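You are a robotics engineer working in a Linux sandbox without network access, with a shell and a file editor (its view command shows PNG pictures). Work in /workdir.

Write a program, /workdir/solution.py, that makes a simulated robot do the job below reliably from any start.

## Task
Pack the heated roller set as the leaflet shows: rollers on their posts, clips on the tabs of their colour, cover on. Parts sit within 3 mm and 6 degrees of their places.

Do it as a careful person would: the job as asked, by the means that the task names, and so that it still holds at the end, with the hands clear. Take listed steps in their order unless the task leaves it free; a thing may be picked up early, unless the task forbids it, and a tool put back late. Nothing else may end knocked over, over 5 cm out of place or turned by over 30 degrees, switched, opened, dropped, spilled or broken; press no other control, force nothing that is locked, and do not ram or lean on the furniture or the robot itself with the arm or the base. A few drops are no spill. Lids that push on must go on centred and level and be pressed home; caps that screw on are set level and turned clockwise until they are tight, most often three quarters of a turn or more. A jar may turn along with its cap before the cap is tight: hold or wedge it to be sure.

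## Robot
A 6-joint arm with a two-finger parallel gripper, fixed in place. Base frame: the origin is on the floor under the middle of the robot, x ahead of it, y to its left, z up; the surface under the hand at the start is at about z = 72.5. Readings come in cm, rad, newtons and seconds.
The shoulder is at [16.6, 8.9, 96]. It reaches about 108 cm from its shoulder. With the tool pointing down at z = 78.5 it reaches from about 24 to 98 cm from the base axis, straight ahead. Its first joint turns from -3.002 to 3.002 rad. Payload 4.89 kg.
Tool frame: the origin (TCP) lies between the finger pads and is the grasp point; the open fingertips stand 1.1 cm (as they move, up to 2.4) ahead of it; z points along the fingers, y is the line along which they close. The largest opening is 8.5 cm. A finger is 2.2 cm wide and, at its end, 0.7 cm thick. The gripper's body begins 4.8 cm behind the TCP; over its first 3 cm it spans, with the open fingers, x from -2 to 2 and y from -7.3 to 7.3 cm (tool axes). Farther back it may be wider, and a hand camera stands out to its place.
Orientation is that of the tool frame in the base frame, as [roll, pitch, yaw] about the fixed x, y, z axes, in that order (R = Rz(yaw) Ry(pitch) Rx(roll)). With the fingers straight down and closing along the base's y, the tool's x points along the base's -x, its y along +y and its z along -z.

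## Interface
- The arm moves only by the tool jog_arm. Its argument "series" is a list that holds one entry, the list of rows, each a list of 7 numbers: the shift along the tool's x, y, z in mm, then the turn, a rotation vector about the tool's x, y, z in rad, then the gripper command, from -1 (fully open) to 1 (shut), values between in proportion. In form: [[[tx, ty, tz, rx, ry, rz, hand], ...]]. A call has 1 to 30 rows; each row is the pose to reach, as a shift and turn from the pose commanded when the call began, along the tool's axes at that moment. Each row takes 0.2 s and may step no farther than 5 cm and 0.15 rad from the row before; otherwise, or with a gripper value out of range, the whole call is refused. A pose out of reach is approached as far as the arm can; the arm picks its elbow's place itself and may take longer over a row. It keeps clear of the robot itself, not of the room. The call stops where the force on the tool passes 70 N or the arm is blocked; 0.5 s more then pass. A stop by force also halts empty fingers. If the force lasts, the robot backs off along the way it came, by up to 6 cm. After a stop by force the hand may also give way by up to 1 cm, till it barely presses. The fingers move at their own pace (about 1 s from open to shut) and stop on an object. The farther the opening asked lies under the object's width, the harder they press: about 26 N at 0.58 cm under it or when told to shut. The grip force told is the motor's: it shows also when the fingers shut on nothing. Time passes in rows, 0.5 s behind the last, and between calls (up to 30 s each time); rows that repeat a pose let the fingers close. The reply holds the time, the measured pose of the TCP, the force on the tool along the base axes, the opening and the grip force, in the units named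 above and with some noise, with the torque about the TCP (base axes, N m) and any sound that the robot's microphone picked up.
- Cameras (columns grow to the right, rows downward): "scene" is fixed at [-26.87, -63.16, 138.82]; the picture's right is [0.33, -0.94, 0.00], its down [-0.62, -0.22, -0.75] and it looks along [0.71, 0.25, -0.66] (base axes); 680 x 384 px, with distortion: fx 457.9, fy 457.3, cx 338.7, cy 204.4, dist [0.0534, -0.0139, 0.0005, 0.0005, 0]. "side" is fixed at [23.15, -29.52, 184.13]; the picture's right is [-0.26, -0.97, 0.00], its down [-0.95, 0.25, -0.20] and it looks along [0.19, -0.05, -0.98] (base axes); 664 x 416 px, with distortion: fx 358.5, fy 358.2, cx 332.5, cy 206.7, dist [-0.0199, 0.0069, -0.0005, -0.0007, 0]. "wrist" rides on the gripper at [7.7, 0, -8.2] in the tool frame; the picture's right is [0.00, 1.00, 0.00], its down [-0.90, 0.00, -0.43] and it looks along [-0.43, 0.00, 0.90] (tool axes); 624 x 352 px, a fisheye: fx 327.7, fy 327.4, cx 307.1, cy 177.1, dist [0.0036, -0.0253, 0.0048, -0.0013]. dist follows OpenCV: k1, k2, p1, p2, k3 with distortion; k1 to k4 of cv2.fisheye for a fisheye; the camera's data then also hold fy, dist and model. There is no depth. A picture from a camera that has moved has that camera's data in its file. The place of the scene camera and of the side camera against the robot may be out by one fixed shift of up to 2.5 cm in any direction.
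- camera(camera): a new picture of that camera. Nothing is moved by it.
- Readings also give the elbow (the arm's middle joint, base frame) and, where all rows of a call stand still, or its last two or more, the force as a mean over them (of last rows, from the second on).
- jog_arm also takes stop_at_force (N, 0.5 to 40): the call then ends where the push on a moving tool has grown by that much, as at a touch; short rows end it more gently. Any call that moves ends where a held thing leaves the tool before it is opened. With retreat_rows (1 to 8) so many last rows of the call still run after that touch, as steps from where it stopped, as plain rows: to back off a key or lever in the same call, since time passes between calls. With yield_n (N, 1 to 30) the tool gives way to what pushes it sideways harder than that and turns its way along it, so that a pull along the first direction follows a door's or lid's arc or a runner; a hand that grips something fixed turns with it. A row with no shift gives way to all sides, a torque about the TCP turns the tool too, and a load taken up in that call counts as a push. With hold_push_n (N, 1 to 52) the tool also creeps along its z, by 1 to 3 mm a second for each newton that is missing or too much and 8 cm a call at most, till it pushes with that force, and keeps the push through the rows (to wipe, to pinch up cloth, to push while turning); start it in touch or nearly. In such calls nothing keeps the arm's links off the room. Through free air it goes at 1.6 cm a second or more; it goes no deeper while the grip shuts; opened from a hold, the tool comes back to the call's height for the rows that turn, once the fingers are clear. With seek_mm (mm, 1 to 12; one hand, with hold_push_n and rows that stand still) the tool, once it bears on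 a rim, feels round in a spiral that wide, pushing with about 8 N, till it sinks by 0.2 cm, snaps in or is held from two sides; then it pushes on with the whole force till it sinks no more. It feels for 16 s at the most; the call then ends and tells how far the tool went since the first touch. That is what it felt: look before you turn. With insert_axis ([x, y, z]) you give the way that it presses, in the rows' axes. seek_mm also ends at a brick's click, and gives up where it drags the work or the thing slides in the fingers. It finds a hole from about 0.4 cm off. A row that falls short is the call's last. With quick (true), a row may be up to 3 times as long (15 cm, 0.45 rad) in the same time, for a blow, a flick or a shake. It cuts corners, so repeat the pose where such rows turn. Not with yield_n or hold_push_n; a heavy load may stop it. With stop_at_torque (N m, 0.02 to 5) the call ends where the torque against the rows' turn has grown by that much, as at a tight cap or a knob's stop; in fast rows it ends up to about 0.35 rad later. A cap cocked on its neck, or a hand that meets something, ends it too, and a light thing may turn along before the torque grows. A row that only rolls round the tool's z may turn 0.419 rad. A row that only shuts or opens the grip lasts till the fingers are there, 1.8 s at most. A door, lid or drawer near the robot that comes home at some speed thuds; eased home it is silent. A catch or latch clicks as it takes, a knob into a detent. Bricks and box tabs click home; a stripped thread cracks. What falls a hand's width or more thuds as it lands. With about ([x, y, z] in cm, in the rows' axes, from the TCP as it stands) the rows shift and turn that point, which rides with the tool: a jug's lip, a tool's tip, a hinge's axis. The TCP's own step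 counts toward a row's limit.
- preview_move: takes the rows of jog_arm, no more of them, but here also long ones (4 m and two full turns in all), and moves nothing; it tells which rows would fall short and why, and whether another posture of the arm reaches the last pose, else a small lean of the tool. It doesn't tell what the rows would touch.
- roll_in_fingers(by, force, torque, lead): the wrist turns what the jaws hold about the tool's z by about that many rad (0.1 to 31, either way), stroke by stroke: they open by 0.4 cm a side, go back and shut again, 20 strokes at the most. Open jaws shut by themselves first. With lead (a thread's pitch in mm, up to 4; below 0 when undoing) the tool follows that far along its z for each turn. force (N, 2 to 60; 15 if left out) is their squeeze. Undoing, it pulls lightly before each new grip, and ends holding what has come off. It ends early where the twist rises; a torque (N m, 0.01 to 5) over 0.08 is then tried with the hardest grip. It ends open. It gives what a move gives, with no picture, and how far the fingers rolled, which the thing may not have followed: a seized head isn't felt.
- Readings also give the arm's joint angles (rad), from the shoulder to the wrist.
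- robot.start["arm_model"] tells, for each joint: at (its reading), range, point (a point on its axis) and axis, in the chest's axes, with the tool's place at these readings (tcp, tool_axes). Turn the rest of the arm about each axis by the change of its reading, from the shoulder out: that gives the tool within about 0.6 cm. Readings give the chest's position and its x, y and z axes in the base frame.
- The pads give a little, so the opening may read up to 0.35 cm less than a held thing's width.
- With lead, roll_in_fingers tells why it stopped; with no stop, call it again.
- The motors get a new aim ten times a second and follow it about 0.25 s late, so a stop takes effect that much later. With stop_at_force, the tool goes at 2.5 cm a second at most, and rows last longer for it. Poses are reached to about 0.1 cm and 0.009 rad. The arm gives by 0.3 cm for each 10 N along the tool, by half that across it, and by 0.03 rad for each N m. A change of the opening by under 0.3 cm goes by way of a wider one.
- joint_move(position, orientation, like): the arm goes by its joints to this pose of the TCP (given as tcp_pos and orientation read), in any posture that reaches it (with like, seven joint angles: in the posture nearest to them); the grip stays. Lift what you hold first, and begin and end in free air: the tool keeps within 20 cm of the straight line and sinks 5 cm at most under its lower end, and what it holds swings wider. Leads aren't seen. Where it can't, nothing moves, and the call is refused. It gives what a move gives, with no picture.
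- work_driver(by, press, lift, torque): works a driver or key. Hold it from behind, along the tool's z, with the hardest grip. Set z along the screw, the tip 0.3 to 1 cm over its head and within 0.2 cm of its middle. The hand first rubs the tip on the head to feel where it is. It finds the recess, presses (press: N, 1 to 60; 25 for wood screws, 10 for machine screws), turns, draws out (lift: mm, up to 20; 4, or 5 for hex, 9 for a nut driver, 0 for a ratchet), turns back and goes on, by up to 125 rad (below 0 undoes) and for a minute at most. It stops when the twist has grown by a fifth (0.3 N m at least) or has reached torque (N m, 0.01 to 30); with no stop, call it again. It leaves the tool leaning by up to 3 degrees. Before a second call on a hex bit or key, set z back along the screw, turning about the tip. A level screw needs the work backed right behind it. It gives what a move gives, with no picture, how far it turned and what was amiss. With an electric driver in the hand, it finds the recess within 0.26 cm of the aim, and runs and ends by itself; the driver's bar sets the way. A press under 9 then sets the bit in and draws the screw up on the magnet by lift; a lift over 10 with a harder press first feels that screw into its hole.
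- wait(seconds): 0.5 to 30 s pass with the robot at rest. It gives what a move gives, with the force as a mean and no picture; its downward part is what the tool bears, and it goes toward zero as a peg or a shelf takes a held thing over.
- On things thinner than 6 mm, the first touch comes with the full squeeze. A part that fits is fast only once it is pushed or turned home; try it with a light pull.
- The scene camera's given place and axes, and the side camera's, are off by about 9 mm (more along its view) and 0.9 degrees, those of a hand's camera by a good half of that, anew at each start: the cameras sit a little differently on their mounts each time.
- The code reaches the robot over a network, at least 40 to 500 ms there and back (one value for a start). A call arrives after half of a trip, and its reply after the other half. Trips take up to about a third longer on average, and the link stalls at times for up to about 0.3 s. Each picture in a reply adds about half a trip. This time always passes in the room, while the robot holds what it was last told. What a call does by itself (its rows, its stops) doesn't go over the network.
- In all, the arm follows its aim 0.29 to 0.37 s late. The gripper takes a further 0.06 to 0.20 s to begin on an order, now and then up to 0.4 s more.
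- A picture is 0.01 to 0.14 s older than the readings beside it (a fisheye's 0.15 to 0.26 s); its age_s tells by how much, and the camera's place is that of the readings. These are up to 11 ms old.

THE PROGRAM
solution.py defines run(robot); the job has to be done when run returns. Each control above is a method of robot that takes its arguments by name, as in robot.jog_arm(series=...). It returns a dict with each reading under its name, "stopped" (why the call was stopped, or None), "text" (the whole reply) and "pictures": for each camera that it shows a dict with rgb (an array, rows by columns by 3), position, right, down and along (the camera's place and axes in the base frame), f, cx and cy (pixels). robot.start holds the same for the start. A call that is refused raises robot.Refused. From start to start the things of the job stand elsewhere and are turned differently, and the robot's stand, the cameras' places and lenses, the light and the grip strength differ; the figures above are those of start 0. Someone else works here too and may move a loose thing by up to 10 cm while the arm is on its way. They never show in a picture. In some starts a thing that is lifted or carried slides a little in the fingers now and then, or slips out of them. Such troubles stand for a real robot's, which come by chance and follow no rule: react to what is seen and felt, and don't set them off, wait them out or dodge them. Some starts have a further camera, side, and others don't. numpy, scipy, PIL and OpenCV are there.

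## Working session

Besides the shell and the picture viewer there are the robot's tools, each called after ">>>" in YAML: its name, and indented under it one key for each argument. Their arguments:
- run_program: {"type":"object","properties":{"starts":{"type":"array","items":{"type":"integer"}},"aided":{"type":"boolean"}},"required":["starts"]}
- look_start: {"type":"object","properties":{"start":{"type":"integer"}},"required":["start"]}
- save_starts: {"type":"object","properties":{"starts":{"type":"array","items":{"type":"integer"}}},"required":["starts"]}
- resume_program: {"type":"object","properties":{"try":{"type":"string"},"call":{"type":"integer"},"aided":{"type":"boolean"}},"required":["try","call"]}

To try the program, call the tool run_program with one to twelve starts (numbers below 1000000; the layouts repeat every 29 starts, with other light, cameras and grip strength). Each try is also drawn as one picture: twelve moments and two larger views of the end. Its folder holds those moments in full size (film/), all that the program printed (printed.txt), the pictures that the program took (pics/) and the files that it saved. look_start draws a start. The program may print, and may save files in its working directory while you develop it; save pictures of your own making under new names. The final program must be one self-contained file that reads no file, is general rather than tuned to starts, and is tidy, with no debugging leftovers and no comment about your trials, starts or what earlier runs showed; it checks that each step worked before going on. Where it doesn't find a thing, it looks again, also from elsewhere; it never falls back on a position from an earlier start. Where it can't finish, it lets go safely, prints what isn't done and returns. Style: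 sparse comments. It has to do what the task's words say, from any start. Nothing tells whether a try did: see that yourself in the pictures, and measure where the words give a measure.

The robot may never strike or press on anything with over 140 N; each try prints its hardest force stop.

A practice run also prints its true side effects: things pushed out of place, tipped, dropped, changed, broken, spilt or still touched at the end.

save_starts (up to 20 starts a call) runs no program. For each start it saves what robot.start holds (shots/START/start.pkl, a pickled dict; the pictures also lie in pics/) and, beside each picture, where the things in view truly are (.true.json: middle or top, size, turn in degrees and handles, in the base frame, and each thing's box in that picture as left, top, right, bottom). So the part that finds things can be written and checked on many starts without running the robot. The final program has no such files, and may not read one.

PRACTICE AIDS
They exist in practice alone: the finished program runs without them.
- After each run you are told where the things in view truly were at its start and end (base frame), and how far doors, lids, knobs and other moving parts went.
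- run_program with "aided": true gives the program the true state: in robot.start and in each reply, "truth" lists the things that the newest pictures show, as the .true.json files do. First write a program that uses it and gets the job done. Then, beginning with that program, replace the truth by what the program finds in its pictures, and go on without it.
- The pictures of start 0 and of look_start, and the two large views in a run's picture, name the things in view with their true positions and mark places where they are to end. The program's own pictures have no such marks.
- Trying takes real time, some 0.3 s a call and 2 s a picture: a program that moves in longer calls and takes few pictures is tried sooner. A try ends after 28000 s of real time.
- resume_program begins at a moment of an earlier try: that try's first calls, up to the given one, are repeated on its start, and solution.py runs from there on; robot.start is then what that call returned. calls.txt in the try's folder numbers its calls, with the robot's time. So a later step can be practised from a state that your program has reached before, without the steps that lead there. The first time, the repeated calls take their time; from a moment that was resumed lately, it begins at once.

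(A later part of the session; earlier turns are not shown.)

```bash
cd /workdir; cat src/d_things.py src/e_bench.py
```

```text
# ---------------------------------------------------------------- shapes

class Solid:
    """An upright box in its own frame, its corners rounded in plan; a slope cuts off its front."""

    def __init__(self, T, half, low, high, rounding=0.0, slope=None):
        self.T, self.half, self.rounding, self.slope = T, np.array(half, float), rounding, slope
        self.low, self.high, self.back = low, high, inverse(T)
        self.centre = apply(T, UP * (low + high) / 2)
        self.radius = np.linalg.norm([*half, (high - low) / 2])
        self.top = self.centre[2] + abs(T[2, :3]) @ [*half, (high - low) / 2]

    def gap(self, points):
        q = apply(self.back, points)
        plan = abs(q[..., :2]) - self.half + self.rounding
        side = np.linalg.norm(np.maximum(plan, 0), axis=-1) + np.minimum(plan.max(axis=-1), 0) - self.rounding
        end = np.maximum(q[..., 2] - self.high, self.low - q[..., 2])
        gap = np.hypot(np.maximum(side, 0), np.maximum(end, 0)) + np.minimum(np.maximum(side, end), 0)
        if self.slope:
            gap = np.maximum(gap, q[..., 2] * np.cos(self.slope) - (q[..., 1] + self.half[1]) * np.sin(self.slope))
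        return gap

    def corners(self):
        x, y = self.half
        if self.rounding >= x:
            return apply(self.T, cylinder(x, self.low, self.high))
        corners = box((-x, x), (-y, y), (self.low, self.high))
        if self.slope:
            corners[:, 1] = np.maximum(corners[:, 1], corners[:, 2] / np.tan(self.slope) - y)
        return apply(self.T, corners)


def clip_pieces():
    w, h, r, slot, ceiling = 0.87, CLIP_HEIGHT, 0.6, 0.54, 2.72
    arch = [(side * (w - r + r * np.cos(a)), h - r + r * np.sin(a)) for side in (1, -1) for a in np.linspace(0, np.pi / 2, 4)]
    legs = [[(side * y, z) for y in (slot, w) for z in (0, h - r)] for side in (1, -1)]
    return [np.array([(x, y, z) for y, z in profile for x in (-w, w)])
            for profile in [arch + [(w, ceiling), (-w, ceiling)]] + legs]


def knob_piece():
    r = 0.32
    corner = KNOB_HALF - (r, r + 0.045, r) + r * unit(box((0, 1), (0, 1), (0, 1))[1:])
    return np.vstack([corner * sides for sides in box((1, -1), (1, -1), (1, -1))]) + UP * KNOB_LEVEL


PIECES = {"clip": clip_pieces(), "cover": [knob_piece()]}


class Thing:
    """A roller, a clip or the cover. Its frame has the origin under its foot; a clip's slot runs along x."""

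    def __init__(self, kind, colour):
        self.kind, self.colour = kind, colour
        self.T, self.seat, self.lost, self.range, self.failures = None, None, True, np.inf, 0
        self.radius = {"roller": ROLLER_RADIUS[colour], "clip": CLIP_HALF, "cover": KNOB_HALF[1]}[kind]
        self.level = {"roller": ROLLER_LENGTH / 2, "clip": CLIP_HEIGHT / 2, "cover": KNOB_LEVEL}[kind]

    def __str__(self):
        return "the cover" if self.kind == "cover" else f"a {self.colour} {self.kind}"

    @property
    def middle(self):
        return apply(self.T, UP * self.level)

    @property
    def upright(self):
        return self.T[2, 2] > np.cos(12 * DEG)

    def solids(self, T=None):
        T = self.T if T is None else T
        if self.kind == "cover":
            return [Solid(T, COVER_HALF, 0, COVER_HEIGHT),
                    Solid(T, KNOB_HALF[:2], COVER_HEIGHT, KNOB_LEVEL + KNOB_HALF[2])]
        return [Solid(T, [self.radius] * 2, 0, 2 * self.level, self.radius * (self.kind == "roller"))]

    def outline(self, patch, T):
        """Signed distance, over a patch, to the edge of the thing's coloured part."""
        if self.kind != "roller":
            return np.min([patch.distance(apply(T, piece)) for piece in PIECES[self.kind]], axis=0)
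        body = patch.distance(apply(T, cylinder(self.radius - 0.06, RIM + 0.16, ROLLER_LENGTH - RIM)))
        eye = apply(inverse(T), patch.eye)[2]
        near = ROLLER_LENGTH - RIM if eye > self.level else 0
        body = np.maximum(body, -patch.distance(apply(T, cylinder(self.radius, near, near + RIM))))
        if eye < ROLLER_LENGTH + 0.5:
            return body
        return np.minimum(body, patch.distance(apply(T, ring(20) * DISC_RADIUS[self.colour] + UP * ROLLER_LENGTH)))


class Patch:
    """A small undistorted cut-out of one colour, to compare outlines with."""
    SIDE = 56

    def __init__(self, view, colour, centre, radius, usable):
        self.eye, self.radius = view.p, radius
        forward = unit(centre - view.p)
        right = unit(np.cross(view.R[:, 1], forward))
        self.R = np.c_[right, np.cross(forward, right), forward]
        self.focal = self.SIDE / 2 * np.linalg.norm(centre - view.p) / radius
        steps = np.arange(self.SIDE) - (self.SIDE - 1) / 2
        grid = np.dstack(np.meshgrid(steps, steps)).reshape(-1, 2)
        points = view.p + np.c_[grid / self.focal, np.ones(len(grid))] @ self.R.T
        self.usable = view.sample(usable, points) > 0.99
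        self.grid, self.seen = grid[self.usable], view.sample(view.colour[colour], points)[self.usable]
        self.blur = max(0.5 * self.focal / view.focal[0], 0.5)

    def distance(self, corners):
        q = (corners - self.eye) @ self.R
        q = q[:, :2] / q[:, 2:] * self.focal
        hull = q[cv2.convexHull(q.astype(np.float32), returnPoints=False).ravel()]
        normals = unit((np.roll(hull, -1, axis=0) - hull)[:, ::-1] * [1, -1])
        return (normals @ self.grid.T - (hull * normals).sum(axis=1)[:, None]).max(axis=0)

    def drawn(self, thing, T, soften=1.0):
        return 1 / (1 + np.exp(np.clip(thing.outline(self, T) / (soften * self.blur), -30, 30)))


def match(thing, patches, T):
    """How well the thing at T explains its colour in the patches, from 0 to 1."""
    near = np.concatenate([thing.outline(patch, T) < 0.8 * patch.SIDE / 2 / patch.radius for patch in patches])
    drawn = np.concatenate([patch.drawn(thing, T) for patch in patches])[near]
    seen = np.concatenate([patch.seen for patch in patches])[near]
    return 1 - ((drawn - seen) ** 2).sum() / (drawn @ drawn + seen @ seen + 1e-6) if drawn.sum() > 20 else 0.0


def fit_outline(thing, patches, start, freedoms, axes=np.eye(3), stiffness=0.3):
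    """Moves the thing from start till its outline fits. Freedoms 0-2 shift along the axes, 3-5 turn about them."""
    middle = apply(start, UP * thing.level)

    def placed(x):
        change = np.zeros(6)
        change[list(freedoms)] = x
        R = turn(axes @ change[3:] / 2)
        return pose(middle + axes @ change[:3] - R @ middle, R) @ start

    x = np.zeros(len(freedoms))
    for soften in (3.0, 1.0):
        x, _ = minimise(lambda x: np.concatenate([p.drawn(thing, placed(x), soften) - p.seen for p in patches]
                                                 + [stiffness * x]), x, nudge=0.01)
    return match(thing, patches, placed(x)), placed(x)


def measure_disc(view, colour, centre, span=0.6):
    """The centre of the coloured disc on top of a standing roller, on the level of centre, or None."""
    across, radius = ring(32), DISC_RADIUS[colour]
    for reach in (span, 0.4):
        shift, contrast, seen = view.edges(centre + across * radius, across, reach * DISC_RADIUS[colour])
        if seen.sum() < 28:
            return None
        terms = np.c_[across[:, :2], np.ones(32)][seen]
        x, left = minimise(lambda x: terms @ x - shift[seen], np.zeros(3), 0.05)
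        centre, radius = centre + (x[0], x[1], 0), radius + x[2]
    round_enough = np.percentile(abs(left), 85) < 0.07 and abs(radius / DISC_RADIUS[colour] - 1) < 0.16
    tinted = view.sample(view.colour[colour], centre + across * radius * 0.35).mean() > 0.4
    ringed = np.percentile(contrast[seen], 15) > 0.08
    return centre if round_enough and tinted and ringed else None


def find_discs(view, colour, z):
    height = view.p[2] - z
    plan = Plan(view.p, z, 1.2 * height, max(height / 220, 0.1))
    tinted, light = plan.warp(view, view.colour[colour], view.light)
    disc, rim = DISC_RADIUS[colour], ROLLER_RADIUS[colour]
    contrast = (plan.mean(light, lambda x, y: abs(np.hypot(x, y) - (disc + rim) / 2) < (rim - disc) / 3, rim)
                - plan.mean(light, lambda x, y: np.hypot(x, y) < 0.8 * disc, rim))
    score = contrast * ramp(plan.mean(tinted, lambda x, y: np.hypot(x, y) < 0.6 * disc, rim), 0.2, 0.5)
    peaks = (score > 0.12) & (score == cv2.dilate(score, np.ones((11, 11))))
    found = []
    for point in plan.points[peaks]:
        centre = measure_disc(view, colour, point)
        if centre is not None and all(np.linalg.norm(centre - other) > 1 for other in found):
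            found.append(centre)
    return found


# ---------------------------------------------------------------- what is where

def calibrate(views, mount, table):
    """The camera's true mount and the table's height, from roller tops seen in several views."""
    for view in views:
        view.remount(mount)
    sightings = [(i, k, view.project(centre)) for i, view in enumerate(views) for k, colour in enumerate(COLOURS)
                 for centre in find_discs(view, colour, table + ROLLER_LENGTH)]
    if len(sightings) < 12:
        return mount, table, False
    shot, colour, pixels = map(np.array, zip(*sightings))
    tools = np.array([view.tool for view in views])[shot]
    directions = np.array([views[i].rays(pixel) @ views[i].R for i, pixel in zip(shot, pixels)])

    def mounted(x):
        return mount @ pose(x[:3], turn(x[3:6] / 40))

    def spots(x):
        cameras = tools @ mounted(x)
        rays = np.einsum("nij,nj->ni", cameras[:, :3, :3], directions)
        reach = (table + x[6] + ROLLER_LENGTH - cameras[:, 2, 3]) / rays[:, 2]
        return cameras[:, :2, 3] + rays[:, :2] * reach[:, None], 0.01 + 0.0006 * reach / abs(rays[:, 2])

    x = np.zeros(7)
    for limit in (3.5, 2.5, 1.5, 0.8, 0.4):
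        at, noise = spots(x)
        distance = cdist(at, at) + 99 * (colour[:, None] != colour)
        nearest = np.array([distance[:, shot == i].min(axis=1) for i in shot]).T
        mutual = (distance == nearest) & (distance == nearest.T) & (shot[:, None] < shot)
        a, b = np.nonzero(mutual & (distance < limit))
        spread = np.hypot(noise[a], noise[b])[:, None]

        def misses(x):
            at = spots(x)[0]
            return np.r_[((at[a] - at[b]) / spread).ravel(), x]

        x, left = minimise(misses, x, 4 * limit, rounds=12)
    return mounted(x), table + x[6], len(a) >= 20 and np.median(abs(left)) < 1


def resting_poses(thing, tumbled):
    """Ways that a thing can rest on a level: its axes, the height of its middle, and a bonus for the usual one."""
    ways = [(np.eye(3), thing.level, 1 if thing.kind == "roller" else 4, 180, 0.03)]
    if tumbled and thing.kind != "cover":
        ways.append((turn([0, np.pi / 2, 0]), thing.radius, 8, 360, 0.0))
        ways.append((turn([np.pi, 0, 0]), thing.level, ways[0][2], 180, -0.03))
        if thing.kind == "clip":
            ways.append((turn([np.pi / 2, 0, 0]), thing.radius, 8, 360, 0.0))
    return [(yawed(k * span / count * DEG) @ R, height, bonus) for R, height, count, span, bonus in ways
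            for k in range(count)]


class Seat:
    def __init__(self, kind, colour, x, y):
        self.kind, self.colour, self.local = kind, colour, pose((x, y, LEDGE if kind == "cover" else DECK))
        self.depth = {"clip": TAB_TOP - DECK, "roller": POST_TOP - DECK, "cover": DECK - LEDGE}[kind]

    def peg(self, base):
        T = base @ self.local
        if self.kind == "clip":
            return Solid(T, (0.4, 0.7), 0, self.depth)
        return Solid(T, [POST_RADIUS[self.colour]] * 2, 0, self.depth, POST_RADIUS[self.colour])


class Bench:
    """The table and everything on it, kept up to date from each picture."""

    def __init__(self, base, outline, leaflet):
        self.base, self.outline, self.table = base, outline, base[2, 3]
        self.leaflet = Solid(leaflet @ pose((0, LEAFLET_DEPTH / 2, 0)), (LEAFLET_HALF + 0.3, LEAFLET_DEPTH / 2 + 0.2),
                             0, LEAFLET_HEIGHT, slope=LEAFLET_SLOPE)
        self.seats = ([Seat("clip", c, TAB_X, y) for c in COLOURS for y in TAB_Y[c]]
                      + [Seat("roller", c, x, POST_Y[c]) for c in COLOURS for x in POST_X[::-1]]
                      + [Seat("cover", "pink", 0, 0)])
        self.things = [Thing(seat.kind, seat.colour) for seat in self.seats]
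        self.held = None
        sides = sorted(zip(outline, np.roll(outline, 1, axis=0)), key=lambda ends: np.linalg.norm(sum(ends)))
        self.walls = []
        for middle in ((a + b) / 2 for a, b in sides[1:]):
            out = unit(middle - outline.mean(axis=0))
            self.walls.append(Solid(pose((*(middle + 51 * out), 0), yawed(bearing(out))), (50, 150), 0, 250))

    def standing(self):
        return [thing for thing in self.things if thing.T is not None and thing is not self.held]

    def missing(self):
        return [thing for thing in self.things if thing.lost and thing is not self.held]

    def body(self):
        return [Solid(self.base, BODY_HALF, 0, LEDGE), Solid(self.base, DECK_HALF, LEDGE, DECK)]

    def solids(self, without=None):
        taken = [thing.seat for thing in self.things]
        pegs = [seat.peg(self.base) for seat in self.seats[:-1] if seat not in taken]
        loose = [solid for thing in self.standing() if thing is not without for solid in thing.solids()]
        return self.body() + [self.leaflet] + self.walls + pegs + loose

    def move_base(self, base):
        for thing in self.standing():
            if thing.seat:
                thing.T = base @ inverse(self.base) @ thing.T
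        self.base = base

    def tabs(self, colour):
        return [seat.peg(self.base) for seat in self.seats if seat.kind == "clip" and seat.colour == colour]

    def coloured(self, colour, without=None):
        """Known solids that show this colour."""
        return self.tabs(colour) + [thing.solids()[-1] for thing in self.standing()
                                    if thing.colour == colour and thing is not without and not thing.lost]

    def patch(self, view, thing, middle, radius=None):
        """A patch round middle, without what may hide the thing there or be mistaken for it."""
        size = {"clip": 2.2, "roller": 3.6, "cover": 3.3}[thing.kind]
        line = middle + np.outer(np.arange(1.5, 30, 1.0), unit(view.p - middle))
        others = [solid for other in self.standing() if other is not thing and not other.lost
                  for solid in other.solids()[-1:]]
        fixed = [seat.peg(self.base) for seat in self.seats[:-1]] + [self.leaflet]
        hiding = [solid for solid in others + fixed + self.body() if middle[2] < solid.top
                  and solid.gap(line).min() < min(size, solid.gap(middle))]
        mask = view.paint([solid.corners() for solid in hiding + self.coloured(thing.colour, thing)], 2)
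        return Patch(view, thing.colour, middle, radius or size + 0.8, view.open * (1 - mask))

    def support(self, view, pixel, thing, height):
        """The point at that height over the deck or the table which the pixel shows."""
        point = view.on_level(pixel, self.table + DECK + height)
        if thing.kind != "cover" and (abs(apply(inverse(self.base), point)[:2]) < DECK_HALF).all():
            return point
        return view.on_level(pixel, self.table + height)

    def identify(self, thing, views, pixel, tumbled):
        """The resting pose that best explains what the first view shows at the pixel, and how well."""
        fits, patches = [], {}
        for R, height, bonus in resting_poses(thing, tumbled):
            middle = self.support(views[0], pixel, thing, height)
            if height not in patches:
                patches[height] = [self.patch(view, thing, middle, 4.6) for view in views]
            score, T = fit_outline(thing, patches[height], pose(middle - R[:, 2] * thing.level, R), (0, 1, 5))
            fits.append((score + bonus, T))
        return max(fits, key=lambda fit: fit[0])

    def wanted(self, colour, kind=None):
        return [thing for thing in self.missing() if thing.colour == colour and kind in (None, thing.kind)]

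    def found(self, colour, kind, T, view):
        thing = min(self.wanted(colour, kind), key=lambda t: 999 if t.T is None else apart(t.T, T))
        thing.T, thing.lost, thing.seat = T, False, None
        thing.range = np.linalg.norm(thing.middle - view.p)

    def vacant(self, point):
        """Whether an unknown thing can have its middle there."""
        taken = [self.leaflet] + [thing.solids()[-1] for thing in self.standing() if not thing.lost]
        return inside(self.outline, point) > -1 and all(solid.gap(point) > 0.3 for solid in taken)

    def discover_rollers(self, view, colour):
        for centre in find_discs(view, colour, self.table + ROLLER_LENGTH) if self.wanted(colour, "roller") else []:
            on_base = self.body()[0].gap(centre - 4 * UP) < 0
            if self.wanted(colour, "roller") and self.vacant(centre - 3 * UP) and not on_base:
                self.found(colour, "roller", pose(centre - UP * ROLLER_LENGTH), view)

    def discover_blobs(self, view, colour, tumbled):
        tried = np.zeros_like(view.open)
        while self.wanted(colour):
            grow = 2 + int(120 / (view.p[2] - self.table))
            known = view.paint([solid.corners() for solid in self.coloured(colour) + [self.leaflet]], grow)
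            unexplained = (view.colour[colour] > 0.6) & (known + tried == 0) & (view.open > 0)
            count, labels, stats, centres = cv2.connectedComponentsWithStats(unexplained.astype(np.uint8))
            points = view.on_level(centres, self.table + 1.7)
            ranges = np.linalg.norm(points - view.p, axis=1)
            areas = stats[:, cv2.CC_STAT_AREA] * (ranges / view.focal[0]) ** 2
            blobs = [k for k in range(1, count) if areas[k] > 1.2 and ranges[k] < 1.6 * (view.p[2] - self.table)
                     and inside(self.outline, points[k]) > -6 and view.sees(points[k] + 2 * ring(8)).all()]
            if not blobs:
                return
            k = max(blobs, key=lambda k: areas[k])
            tried[labels == k] = 1
            kinds = [kind for kind in ("clip", "roller", "cover") if self.wanted(colour, kind)]
            score, T, kind = max(((*self.identify(Thing(kind, colour), [view], centres[k], tumbled), kind)
                                  for kind in kinds), key=lambda fit: fit[0])
            disc_due = kind == "roller" and T[2, 2] > 0.9
            if score > (0.75 if tumbled else 0.86) and not disc_due and self.vacant(apply(T, UP * Thing(kind, colour).level)):
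                self.found(colour, kind, T, view)

    def confirm(self, thing, view, refit=False):
        """Checks a thing against a picture that shows it, and follows it if it has shifted."""
        distance = np.linalg.norm(thing.middle - view.p)
        if unit(view.p - thing.middle)[2] < 0.6 or not view.sees(thing.middle + 1.5 * ring(8)).any():
            return
        refit = refit or distance < 0.75 * thing.range
        if thing.kind == "roller" and thing.upright:
            top = apply(thing.T, UP * ROLLER_LENGTH)
            centre = measure_disc(view, thing.colour, top, 0.9)
            if centre is not None:
                if refit or np.linalg.norm(centre - top) > 0.3:
                    thing.T, thing.range = shifted(thing.T, centre - top), distance
                return
        patch = self.patch(view, thing, thing.middle)
        drawn = patch.drawn(thing, thing.T)
        whole = Patch(view, thing.colour, thing.middle, patch.radius, np.ones_like(view.open)).drawn(thing, thing.T)
        cover = self.things[-1]
        line = thing.middle + np.outer(np.arange(0, 20), unit(view.p - thing.middle))
        veiled = thing is not cover and cover in self.standing() and cover.solids()[0].gap(line).min() < 1.5
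        if drawn.sum() < 0.6 * whole.sum() or not view.sees(thing.middle)[0] or (veiled and not refit):
            return
        there = drawn @ patch.seen / (drawn @ drawn + 1e-6)
        if refit or there < 0.6:
            score, T = fit_outline(thing, [patch], thing.T, (0, 1, 5))
            if score > 0.82:
                thing.T, thing.range = T, distance
            elif there < 0.4 and not veiled:
                thing.lost = True

    def refresh(self, *views, tumbled=True):
        for view in views:
            for thing in self.standing():
                if not thing.lost and not thing.seat:
                    self.confirm(thing, view)
            for colour in COLOURS:
                self.discover_rollers(view, colour)
        for view, colour in itertools.product(views, COLOURS):
            self.discover_blobs(view, colour, tumbled)

    def examine(self, thing, views):
        """Works out afresh, from close pictures, just how a thing rests."""
        view = views[0]
        if thing.kind == "roller" and thing.upright:
            top = apply(thing.T, UP * ROLLER_LENGTH)
            centre = measure_disc(view, thing.colour, top, 0.9)
            if centre is not None:
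                thing.T = shifted(thing.T, centre - top)
                return
        pixel = view.project(thing.middle)
        score, T = self.identify(thing, views, pixel, not thing.upright)
        if score < 0.96 and thing.upright:
            score, T = self.identify(thing, views, pixel, True)
        log("examine", thing, round(score, 3), T[:3, 3], T[:3, 2])
        thing.T, thing.lost, thing.range = T, score < 0.85, np.linalg.norm(thing.middle - view.p)

    def follow_base(self, view):
        """Checks the base against a picture of it. False if it is not there."""
        base, share = fit_base(self.base, [view])
        change = inverse(self.base) @ base
        log("base", change[:2, 3], round(bearing(change[:, 0]) / DEG, 2), round(share, 2))
        if share > 0.35 and np.linalg.norm(change[:2, 3]) + 12 * abs(bearing(change[:, 0])) > 0.15:
            self.move_base(base)
        return share > 0.2
```

```bash
cd /workdir; cat src/f_arm.py src/g_plan.py
```

```text
# ---------------------------------------------------------------- the arm

class Chain:
    """The arm's kinematics, to tell beforehand what it reaches and where its wrist will be."""

    def __init__(self, start):
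        model = start["arm_model"]
        real = np.linalg.norm(model["axis"], axis=1) > 0.5
        self.zero, self.limits = np.array(model["at"])[real], np.array(model["range"])[real]
        self.points = np.array(model["point"])[real] + start["chest position"]
        self.axes = unit(np.array(model["axis"])[real])
        self.tool = pose(np.add(model["tcp"], start["chest position"]), np.transpose(model["tool_axes"]))
        self.home = np.array(start["joint angles"])[real]
        self.start = self.forward(self.home)[0]

    def forward(self, joints):
        T, points, axes = np.eye(4), [], []
        for axis, point, R in zip(self.axes, self.points, turn(self.axes * (joints - self.zero)[:, None])):
            points.append(apply(T, point))
            axes.append(T[:3, :3] @ axis)
            T = T @ pose(point - R @ point, R)
        return T @ self.tool, np.array(points), np.array(axes)

    def azimuth(self, p):
        """The way that the arm points when its tool is at p."""
        reach = p[:2] - self.points[0, :2]
        return bearing(reach) + np.arcsin(min(13.4 / np.linalg.norm(reach), 1))

    def twist(self, T):
        """The tool's heading against the arm's azimuth, which the last joint limits."""
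        return wrap(bearing(T[:, 1]) - np.pi / 2 - self.azimuth(T[:3, 3] - 14 * T[:3, 2]))

    def solve(self, T):
        """The places of the joints with the tool at T, or None if out of reach."""
        joints = self.home.copy()
        joints[0] += self.azimuth(T[:3, 3] - 14 * T[:3, 2]) - self.azimuth(self.start[:3, 3])
        joints[5] += self.twist(self.start) - self.twist(T)
        worst = np.inf
        for count in range(25):
            now, points, axes = self.forward(joints)
            miss = np.r_[T[:3, 3] - now[:3, 3], 30 * rotvec(T[:3, :3] @ now[:3, :3].T)]
            if np.linalg.norm(miss) < 0.05:
                free = (joints > self.limits[:, 0] + 0.08) & (joints < self.limits[:, 1] - 0.08)
                return points if free.all() and joints[2] > 0.28 and abs(np.sin(joints[4])) > 0.3 else None
            if count > 4 and np.linalg.norm(miss) > 0.8 * worst:
                return None
            worst = np.linalg.norm(miss)
            J = np.r_[np.cross(axes, now[:3, 3] - points).T, 30 * axes.T]
            step = np.linalg.solve(J.T @ J + 0.5 * np.eye(6), J.T @ miss)
            joints = joints + step * min(1, 0.4 / abs(step).max())
        return None

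    def between(self, A, B, stride):
        """Poses from A (left out) to B, turning the way round that the last joint allows."""
        first, last = (bearing(T[:, 1]) for T in (A, B))
        swing = (self.twist(B) - self.twist(A)
                 + self.azimuth(B[:3, 3] - 14 * B[:3, 2]) - self.azimuth(A[:3, 3] - 14 * A[:3, 2]))
        swing += wrap(last - first - swing)
        tilt = yawed(-first) @ A[:3, :3]
        change = rotvec(tilt.T @ yawed(-last) @ B[:3, :3])
        count = int(max(np.linalg.norm(B[:3, 3] - A[:3, 3]) / stride,
                        (abs(swing) + np.linalg.norm(change)) / 0.13)) + 1
        return [pose(A[:3, 3] + t * (B[:3, 3] - A[:3, 3]), yawed(first + t * swing) @ tilt @ turn(t * change))
                for t in np.arange(1, count + 1) / count]


class Arm:
    """Moves the tool, keeping track of the commanded pose that jog_arm's rows refer to."""

    def __init__(self, robot):
        self.robot, self.reading = robot, robot.start
        self.chain = Chain(robot.start)
        self.aim, self.opening = self.tool, 8.5

    @property
    def tool(self):
        return pose(self.reading["tcp_pos"], Rotation.from_euler("xyz", self.reading["orientation"]).as_matrix())

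    @property
    def width(self):
        return self.reading["gripper_width"]

    def jog(self, poses, **options):
        back = inverse(self.aim)
        hand = 1 - 2 * self.opening / 8.5
        rows = [[float(x) for x in (*(10 * (back @ T)[:3, 3]), *rotvec(back @ T), hand)] for T in poses]
        self.reading = self.robot.jog_arm(series=[rows], **options)
        return not self.reading["stopped"]

    def move(self, *goals, stride=4.0, **options):
        """Goes through the goals; False if it was stopped on the way."""
        path = [self.aim]
        for goal in goals:
            path += self.chain.between(path[-1], goal, stride)
        path = path[1:]
        while path:
            turned = np.array([np.linalg.norm(rotvec(inverse(self.aim) @ T)) for T in path[:29]])
            count = np.argmax(turned > 2.6) or len(turned)
            part, path = path[:count], path[count:]
            if not self.jog(part if path else part + part[-1:], **options):
                self.stopped_on(part)
                return False
            self.aim = part[-1]
            if np.linalg.norm(self.tool[:3, 3] - self.aim[:3, 3]) > 1.0:
                self.aim = self.tool
                return False
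        return True

    def stopped_on(self, path):
        line = path[-1][:3, 3] - self.aim[:3, 3]
        along = unit(line) * (unit(line) @ (self.tool[:3, 3] - self.aim[:3, 3]))
        straight = shifted(self.aim, along)
        miss = inverse(straight) @ self.tool
        close = np.linalg.norm(miss[:3, 3]) < 0.4 and np.linalg.norm(rotvec(miss)) < 0.03
        self.aim = straight if close else self.tool

    def grip(self, opening):
        self.opening = float(np.clip(opening, 0, 8.5))
        self.jog([self.aim])

    def seek(self, push, width):
        """Feels straight down for the hole under a held thing."""
        self.jog([self.aim] * 3, hold_push_n=push, seek_mm=width, insert_axis=[float(x) for x in -self.aim[2, :3]])
        self.aim = pose(self.tool[:3, 3], self.aim[:3, :3])


# ---------------------------------------------------------------- planning

def skin(xs, ys, zs, step):
    grid = box(*(np.linspace(a, b, int(abs(b - a) / step) + 2) for a, b in (xs, ys, zs)))
    return grid[((grid == grid[0]) | (grid == grid[-1])).any(axis=1)]


@functools.lru_cache(maxsize=None)
def hand_shape(opening, closed):
    """Balls that make up the hand, in the tool frame: x, y, z and radius."""
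    fingers = finger_boxes(opening, closed)
    parts = [(skin(*b, 0.75), 0.0) for b in fingers[:2] + fingers[4:6]]
    parts += [(skin(*b, 1.2), 0.15) for b in fingers[2:4] + fingers[6:]]
    parts += [(skin((-2, 2), (-4.5, 4.5), (-7.8, -4.8), 1.6), 0.3),
              (np.vstack([ring(14) * 3.9 - UP * z for z in (8.2, 10, 12, 14)]), 0.5),
              (skin((3.5, 10), (-1.8, 1.8), (-12, -6.6), 1.6), 0.5),
              (box([0], [0], (-17, -20, -23, -26)), 5.0)]
    return np.vstack([np.c_[points, np.full(len(points), radius)] for points, radius in parts])


def load_shape(thing, held):
    solid = thing.solids(held)[0]
    x, y = solid.half
    points = apply(held, skin((-x, x), (-y, y), (0, solid.high), 1.2))
    return np.c_[points, np.full(len(points), 0.3)]


def upright_lean(held):
    """The lean that the tool has when the thing it holds stands upright."""
    return np.arctan2(-held[0, 2], -held[2, 2])


Option = collections.namedtuple("Option", "cost tool opening closed seat", defaults=[None])


class Space:
    """Where the hand can go, with the things as they stand now."""
    AMPLE = 3.0

    def __init__(self, bench, chain, without=None):
        self.bench, self.chain = bench, chain
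        self.solids = bench.solids(without)
        self.centres = np.array([solid.centre for solid in self.solids])
        self.radii = np.array([solid.radius for solid in self.solids])

    def room(self, points, radii):
        near = (cdist(self.centres, points) - radii).min(axis=1) - self.radii < self.AMPLE
        gaps = [(self.solids[i].gap(points) - radii).min() for i in np.flatnonzero(near)]
        return min(self.AMPLE, 4 * (points[:, 2] - radii - self.bench.table).min() - 0.3, *gaps)

    def hand_room(self, T, shape):
        return self.room(apply(T, shape[:, :3]), shape[:, 3])

    def reaches(self, T):
        joints = self.chain.solve(T)
        if joints is None:
            return False
        corners = [*joints[2:5], apply(T, -24.2 * UP)]
        links = np.vstack([np.linspace(a, b, 8) for a, b in zip(corners, corners[1:])])
        return self.room(links, 5.0) > 0.5

    def best(self, options, rise):
        """The cheapest option with room for the hand, in reach there and that far above."""
        best = None
        for option in sorted(options, key=lambda option: option.cost):
            if best and option.cost >= best.cost:
                break
            room = self.hand_room(option.tool, hand_shape(round(option.opening, 1), round(option.closed, 1)))
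            cost = option.cost + 5 * max(1.2 - room, 0) ** 2 + 0.3 * (self.AMPLE - room)
            if (room > 0.1 and (best is None or cost < best.cost)
                    and self.reaches(shifted(option.tool, UP * rise)) and self.reaches(option.tool)):
                best = option._replace(cost=cost)
        return best

    def route(self, A, B, shape, floor):
        """Corners of a way from A to B: up, across with nothing of the shape under the floor, and down."""
        low = max(floor - (apply(pose(R=T[:3, :3]), shape[:, :3])[:, 2] - shape[:, 3]).min() for T in (A, B))
        low = max(low, min(A[2, 3], B[2, 3]))
        middle = self.chain.between(A, B, 1.0)
        middle = middle[len(middle) // 2]
        inward = -unit(middle[:3, 3] * (1, 1, 0))
        ways = sorted(itertools.product((0, 1, 2, 3.5, 5, 7, 10, 14, 19, 25, 32), (0, 8, 16, 26)),
                      key=lambda way: way[0] + way[1] / 4)
        for rise, detour in ways:
            corners = [A, shifted(middle, inward * detour), B] if detour else [A, B]
            corners = [shifted(T, UP * max(low + rise - T[2, 3], 0)) for T in corners]
            path = corners[:1] + [T for a, b in zip(corners, corners[1:]) for T in self.chain.between(a, b, 2.0)]
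            if all(self.hand_room(T, shape) > 0.7 for T in path) and all(map(self.reaches, path[3:-1:3] + corners[-1:])):
                return [corners[0], *corners, corners[-1], B]
        return None

    def effort(self, T, now):
        twist = self.chain.twist(T)
        return 0.15 * abs(twist - self.chain.twist(now)) + 0.1 * twist ** 2

    def grasps(self, thing, now):
        axis = thing.T[:3, 2]
        if thing.kind == "roller":
            closings = ring(36) if abs(axis[2]) > 0.98 else np.outer((1, -1), unit(np.cross(UP, axis)))
            closings = [(unit(y - axis * (y @ axis)), 0) for y in closings]
        else:
            closings = [(side * thing.T[:3, k], 7 * (k == 0)) for side in (1, -1)
                        for k in ((1,) if thing.kind == "cover" else (1, 0)) if abs(thing.T[2, k]) < 0.55]
        level, deepest = {"roller": (4.1, 1.0), "clip": (2.1, 1.0), "cover": (KNOB_LEVEL, 0.6)}[thing.kind]
        contact, width = apply(thing.T, UP * level), 2 * thing.radius
        for (y, extra), lean in itertools.product(closings, np.arange(-56, 57, 7) * DEG):
            down = unit(y * y[2] - UP)
            R = np.c_[np.cross(y, down), y, down] @ turn([0, -lean, 0])
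            final = upright_lean(R.T @ thing.T[:3, :3])
            cost = extra + 3 * abs(lean) + self.effort(pose(contact, R), now)
            cost += 3 * abs(final) if -50 * DEG < final < 49 * DEG else 12 + 2 * abs(final)
            for less, gap in itertools.product((0, 0.4, 0.8, 1.2), (0.7, 0.35)):
                tcp = contact + R[:, 2] * (deepest - less - fingertip(width))
                yield Option(cost + 1.5 * less + 3 * (0.7 - gap), pose(tcp, R), width + 2 * gap, width)

    def seatings(self, thing, held, now):
        if abs(upright_lean(held)) > 38 * DEG or (thing.kind != "roller" and abs(held[1, 1]) < 0.7):
            return
        taken = [other.seat for other in self.bench.things]
        free = [s for s in self.bench.seats if (s.kind, s.colour) == (thing.kind, thing.colour) and s not in taken]
        width = 2 * thing.radius
        for (rank, seat), yaw in itertools.product(enumerate(free), range(0, 360, 10 if thing.kind == "roller" else 180)):
            tool = self.bench.base @ seat.local @ pose(R=yawed(yaw * DEG)) @ inverse(held)
            yield Option(2 * rank + self.effort(tool, now), tool, width + 0.8, width, seat)

    def stagings(self, thing, held, now):
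        """Ways to set a thing down on free table: upright, or else lying with its top end within easy reach."""
        lean = upright_lean(held)
        lying = not -55 * DEG < lean < 54 * DEG
        if lying:
            lean -= np.sign(lean) * np.pi / 2
        size = np.linalg.norm(thing.solids()[0].half) + 2 * lying
        spots = Plan(self.bench.base[:3, 3], self.bench.table + 1, 54, 3.0).points.reshape(-1, 3)
        free = np.min([solid.gap(spots) for solid in self.solids], axis=0) - size
        edge = np.array([inside(self.bench.outline, spot) for spot in spots]) - size
        costs = (np.maximum(7 - free, 0) + 0.5 * np.maximum(12 - edge, 0) + 99 * (np.minimum(free, edge - 2) < 1)
                 + 0.2 * np.maximum(abs(np.linalg.norm(spots[:, :2], axis=1) - 64) - 10, 0)
                 + 0.04 * np.linalg.norm(spots[:, :2] - now[:2, 3], axis=1))
        width = 2 * thing.radius
        for k, heading in itertools.product(np.argsort(costs)[:24], np.arange(0, 360, 20) * DEG):
            if costs[k] > 50:
                break
            R = tool_axes(heading, lean)
            middle = spots[k] + UP * ((thing.radius if lying else thing.level) - 1)
            tool = pose(middle - R @ apply(held, UP * thing.level), R)
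            top_end = wrap(bearing(R @ held[:3, 2]) - self.chain.azimuth(middle))
            awkward = 6 * abs(abs(top_end) - 110 * DEG) if lying else 0
            yield Option(costs[k] + awkward + self.effort(tool, now), tool, width + 1.0, width)
```

```bash
cd /workdir; cat src/h_job.py
```

```text
# ---------------------------------------------------------------- the job

class GiveUp(Exception):
    pass


class Job:
    # Where the camera looks down to see the whole table: x, y and heading in the base's frame.
    SURVEY = ((-14, -2, 0), (-40, -2, 0), (0, 12, 90), (14, -2, 180), (40, -2, 180))
    HIGH = 44.0

    def __init__(self, robot):
        self.robot, self.arm = robot, Arm(robot)
        picture = robot.start["pictures"]["wrist"]
        axes = Rotation.from_matrix(np.transpose([picture[key] for key in ("right", "down", "along")])).as_matrix()
        self.mount = inverse(self.arm.tool) @ pose(picture["position"], axes)
        self.tint = self.bench = self.held = None

    def space(self, without=None):
        return Space(self.bench, self.arm.chain, without)

    def look(self):
        picture = self.robot.camera(camera="wrist")["pictures"]["wrist"]
        if self.tint is None:
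            self.tint = table_tint(picture["rgb"])
        return View(picture, self.arm.tool, self.arm.width, self.mount, self.tint)

    def travel(self, goal, opening=None):
        """Goes over everything to a pose in free air."""
        thing, shape = self.bench.held, hand_shape(round(max(self.arm.width, opening or 0), 1), None)
        if thing:
            shape = np.vstack([shape, load_shape(thing, self.held)])
        corners = self.space().route(self.arm.aim, goal, shape, self.bench.table + ROLLER_LENGTH + 1.2)
        if corners is None:
            log("no route")
            return False
        if opening and abs(opening - self.arm.opening) > 0.05:
            if corners[0][2, 3] > self.arm.aim[2, 3] + 1 and not self.arm.move(corners[0]):
                return False
            self.arm.opening = opening
        return self.arm.move(*corners)

    def look_at(self, point, height, heading, lean=-25 * DEG):
        """A picture with the point in its middle, from as near to that way as the arm can; or None."""
        out = unit(point * (1, 1, 0))
        for tilt, swing, rise in sorted(itertools.product((0, 10, 20, 30, 40), (0, 25, -25, 50, -50), (0, 8, 16)),
                                        key=lambda way: way[0] + abs(way[1]) / 4 + way[2]):
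            R = turn(np.cross(out, UP) * tilt * DEG) @ tool_axes(heading + swing * DEG, lean)
            sight = R @ self.mount[:3, 2]
            if sight[2] > -0.7:
                continue
            tool = pose(point + sight * (height + rise) / sight[2] - R @ self.mount[:3, 3], R)
            if self.bench is None:
                if self.arm.chain.solve(tool) is not None:
                    return self.look() if self.arm.move(tool) else None
                continue
            space = self.space()
            if space.hand_room(tool, hand_shape(8.5, None)) > 2 and space.reaches(tool) and self.travel(tool, 8.5):
                return self.look()
        return None

    # ------------------------------------------------------------ finding things

    def survey(self):
        arm, table = self.arm, TABLE_GUESS
        scene = self.robot.start["pictures"]["scene"]
        aim = np.add(scene["position"], np.multiply(scene["along"], (table - scene["position"][2]) / scene["along"][2]))
        aim[:2] *= np.clip(np.linalg.norm(aim[:2]), 60, 72) / np.linalg.norm(aim[:2])
        arm.move(shifted(arm.aim, UP * max(table + self.HIGH - 10 - arm.aim[2, 3], 0)))
        views, base = [], None
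        for swing in (0, 20, -20, 40, -40):
            spot = yawed(swing * DEG) @ aim
            views += filter(None, [self.look_at(spot, self.HIGH, bearing(spot))])
            base = find_base(views, spot, table) if views else None
            if base is not None:
                break
        else:
            raise GiveUp("the base was not found")
        for x, y, heading in self.SURVEY:
            views += filter(None, [self.look_at(apply(base, (x, y, 0)), self.HIGH, bearing(base[:, 0]) + heading * DEG)])
        self.settle(views, base)
        for colour, view in itertools.product(COLOURS, views):
            self.bench.discover_rollers(view, colour)
        tops = np.array([apply(thing.T, UP * ROLLER_LENGTH) for thing in self.bench.standing()]).reshape(-1, 3)
        crowding = (cdist(tops, tops) < 14).sum(axis=1) - 0.3 * np.maximum(np.linalg.norm(tops[:, :2], axis=1) - 72, 0)
        for top in tops[np.argsort(-crowding)][:3]:
            for twist in (-120, 0, 120):
                views += filter(None, [self.look_at(top, 19, arm.chain.azimuth(top) + twist * DEG, 5 * DEG)])
            if self.settle(views, self.bench.base):
                break
        self.bench.refresh(*views, tumbled=False)

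    def settle(self, views, base):
        """Calibrates the camera on the views and lays out the bench anew. True if they agree well."""
        self.mount, table, good = calibrate(views, self.mount, base[2, 3])
        for view in views:
            view.remount(self.mount)
        base, share = fit_base(shifted(base, UP * (table - base[2, 3])), views, (1.5, 0.9, 0.5, 0.35))
        outline = find_table(views, base)
        leaflet = find_leaflet(views, base, outline)
        log("settle", good, self.mount[:3, 3], base[:3, 3], round(bearing(base[:, 0]) / DEG, 2), round(share, 2))
        self.bench = Bench(base, outline, pose((0, 0, -100)) if leaflet is None else leaflet)
        return good

    def search(self):
        """Looks for what is missing: round where it was last, then all over the table."""
        bench = self.bench
        last = [np.r_[thing.middle[:2], bench.table] for thing in bench.missing() if thing.T is not None]
        looks = [(spot, 30, twist) for twist in (0, 100) for spot in last]
        looks += [(apply(bench.base, (x, y, 0)), 34, twist) for twist in (0, 110)
                  for y in (-8, 14, 30) for x in (0, 26, -26, 50, -50)]
        for spot, height, twist in looks:
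            if not any(thing.failures < 8 for thing in bench.missing()):
                return
            log("search", [str(t) for t in bench.missing()], spot)
            view = self.look_at(spot, height, self.arm.chain.azimuth(spot) + twist * DEG)
            if view:
                bench.refresh(view)
        for thing in bench.missing():
            thing.failures += 4

    def inspect(self, thing):
        """Looks at a fallen thing from several sides."""
        azimuth = self.arm.chain.azimuth(thing.middle)
        views = [self.look_at(thing.middle, 20, azimuth + twist * DEG, 0) for twist in (-110, 0, 110)]
        views = [view for view in views if view][::-1]
        if views:
            self.bench.examine(thing, views)

    # ------------------------------------------------------------ picking and placing

    def plan_grasp(self, thing):
        space = self.space(thing if thing.kind != "cover" else None)
        if thing.kind == "cover":
            space = self.space(thing)
        return space.best(space.grasps(thing, self.arm.aim), 13)

    def pick(self, thing):
        arm, bench = self.arm, self.bench
        if not thing.upright:
            self.inspect(thing)
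        grasp = None if thing.lost else self.plan_grasp(thing)
        for _ in range(4):
            if grasp is None:
                return False
            tips = apply(grasp.tool, UP * fingertip(grasp.closed))[2]
            above = max(bench.table + ROLLER_LENGTH + 2.2, max(s.top for s in thing.solids()) + 2.2) - tips
            if not self.travel(shifted(grasp.tool, UP * above), grasp.opening):
                return False
            view = self.look()
            bench.refresh(view)
            if not thing.lost:
                bench.examine(thing, [view])
            if thing.lost or bench.missing() and any(t.failures < 8 for t in bench.missing()):
                return False
            grasp = self.plan_grasp(thing)
            if grasp and apart(grasp.tool, arm.aim) < 1.2 and np.linalg.norm(rotvec(inverse(grasp.tool) @ arm.aim)) < 0.2:
                break
        else:
            return False
        log("grasp", thing, round(grasp.cost, 1), grasp.tool[:3, 3], grasp.tool[:3, 2], round(grasp.opening, 1))
        hover = shifted(grasp.tool, UP * (arm.aim[2, 3] - grasp.tool[2, 3]))
        arm.opening = grasp.opening
        arm.move(hover)
        arm.move(grasp.tool, stride=1.0, stop_at_force=5)
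        miss = inverse(arm.tool) @ grasp.tool
        if np.linalg.norm(miss[:3, 3]) < 0.4:
            arm.grip(0)
            log("closed", arm.width, miss[:3, 3])
            if abs(arm.width - grasp.closed + 0.05) < 0.3:
                self.held = pose(miss[:3, 3] * (1, 0, 1), turn(rotvec(miss) * (0, 1, 0))) @ inverse(grasp.tool) @ thing.T
                bench.held = thing
                return True
            arm.grip(grasp.opening)
        arm.move(hover)
        return False

    def let_slip(self):
        thing = self.bench.held
        log("SLIPPED", thing, self.arm.tool[:3, 3], self.arm.reading["stopped"])
        thing.T, thing.lost = pose((*self.arm.tool[:2, 3], self.bench.table)), True
        self.bench.held = None

    def holding(self):
        if self.bench.held and self.arm.width < 2 * self.bench.held.radius - 0.6:
            self.let_slip()
        return self.bench.held is not None

    def check_grip(self, view):
        """Follows the held thing if it has slid in the fingers. True if it has."""
        thing, tool = self.bench.held, view.tool
        expected = tool @ self.held
        patch = self.bench.patch(view, thing, apply(expected, UP * thing.level))
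        score, T = fit_outline(thing, [patch], expected, (0, 2, 4), tool[:3, :3])
        for tilt, drop in itertools.product((0, 0.35, -0.35), (0, 1.0)) if score < 0.95 else []:
            start = tool @ pose(UP * (1.3 + drop), turn([0, tilt, 0])) @ pose(-1.3 * UP) @ self.held
            score, T = max((score, T), fit_outline(thing, [patch], start, (0, 2, 4), tool[:3, :3]), key=lambda f: f[0])
        change = inverse(expected) @ T
        log("grip", thing, round(score, 3), change[:3, 3], rotvec(change) / DEG)
        slack = 1.0 if thing.kind == "roller" else 1.8
        slid = score > 0.85 and (np.linalg.norm(change[:2, 3]) > 0.14 * slack or abs(change[2, 3]) > 0.25 * slack
                                 or np.linalg.norm(rotvec(change)) > 2.5 * DEG * slack)
        if slid:
            self.held = inverse(tool) @ T
        return slid

    def lower(self, option):
        """Lowers the held thing till it rests. True if that is at the depth where it should."""
        arm, goal = self.arm, option.tool
        arm.move(shifted(goal, -0.45 * UP), stride=0.5, stop_at_force=9 if option.seat else 4)
        short = arm.tool[2, 3] - goal[2, 3]
        log("lower", round(short, 2), (arm.tool - goal)[:2, 3], arm.reading["stopped"], arm.reading["contact_force"])
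        if option.seat and option.seat.kind != "clip" and 0.4 < short < option.seat.depth + 0.5 and self.holding():
            arm.seek(10, 4)
            short = arm.tool[2, 3] - goal[2, 3]
            log("seek", round(short, 2), (arm.tool - goal)[:2, 3], arm.reading["text"])
        return self.holding() and short < 0.4

    def place(self, thing, due):
        """Puts the held thing on its seat if it is due and can be, else on free table."""
        arm, bench = self.arm, self.bench
        misses, option = 0, None
        for _ in range(12):
            if not self.holding():
                return
            space = self.space()
            option = space.best(space.seatings(thing, self.held, arm.aim), 8) if due and misses < 3 else None
            option = option or space.best(space.stagings(thing, self.held, arm.aim), 8)
            if option is None:
                break
            rest = option.tool @ self.held
            clear = (DECK + ROLLER_LENGTH + 1.1 if thing.kind != "clip" else POST_TOP + 1.1) if option.seat else 7.6
            hover = shifted(option.tool, UP * (bench.table + clear - rest[2, 3]))
            log("place", thing, bool(option.seat), round(option.cost, 1), option.tool[:3, 3], option.tool[:3, 2])
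            if not self.travel(hover):
                misses += self.holding() and not arm.reading["stopped"]
                continue
            view, base = self.look(), bench.base
            if self.check_grip(view):
                continue
            if option.seat and thing.kind != "cover":
                bench.follow_base(view)
                if bench.base is not base:
                    continue
            if self.lower(option):
                self.release(thing, option, hover)
                return
            misses += 1
            arm.move(hover)
        raise GiveUp(f"{thing} could not be put down")

    def release(self, thing, option, hover):
        arm, bench = self.arm, self.bench
        arm.grip(option.opening)
        thing.T, bench.held = option.tool @ self.held, None
        arm.move(shifted(arm.aim, UP * 6.5))
        view = self.look()
        if option.seat:
            self.verify(thing, option.seat, view)
        bench.refresh(view)

    def verify(self, thing, seat, view):
        """Marks a thing as seated if the picture shows it so."""
        place = self.bench.base @ seat.local
        if thing.kind == "roller":
            centre = measure_disc(view, thing.colour, apply(place, UP * ROLLER_LENGTH))
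            T = None if centre is None else pose(centre - UP * ROLLER_LENGTH, place[:3, :3])
        else:
            score, T = fit_outline(thing, [self.bench.patch(view, thing, apply(place, UP * thing.level))], place, (0, 1, 5))
            T = T if score > 0.85 else None
        off = None if T is None else inverse(place) @ T
        log("verify", thing, None if T is None else (off[:2, 3], round(bearing(off[:, 0]) / DEG, 1)))
        good = T is not None and np.linalg.norm(off[:2, 3]) < 0.25 and abs(bearing(off[:, 0])) < 6 * DEG
        thing.T, thing.seat, thing.lost = place, seat if good else None, not good

    def pack(self, group):
        while True:
            self.search()
            todo = [thing for thing in group if not thing.seat and thing.failures < 8]
            plans = [(self.plan_grasp(thing), thing) for thing in todo if not thing.lost]
            if not todo:
                return
            plans = [(grasp.cost + 2 * thing.failures, thing) for grasp, thing in plans if grasp]
            if not plans:
                log("BLOCKED", [str(t) for t in todo])
                for thing in todo:
                    thing.failures += 4
                continue
            thing = min(plans, key=lambda plan: plan[0])[1]
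            thing.failures += 1
            if self.pick(thing):
                self.place(thing, True)

    def do(self):
        self.survey()
        things = self.bench.things
        for group in (things[:6], things[6:10], things[10:14], things[14:18]):
            self.pack(group)
        if all(thing.seat for thing in things[:18]):
            self.pack(things[18:])
        self.travel(shifted(self.arm.aim, 10 * UP))
        for thing in things:
            if not thing.seat:
                print(f"Not done: {thing} is not in its place.")


def run(robot):
    try:
        Job(robot).do()
    except GiveUp as reason:
        print(f"Not done: {reason}.")
```

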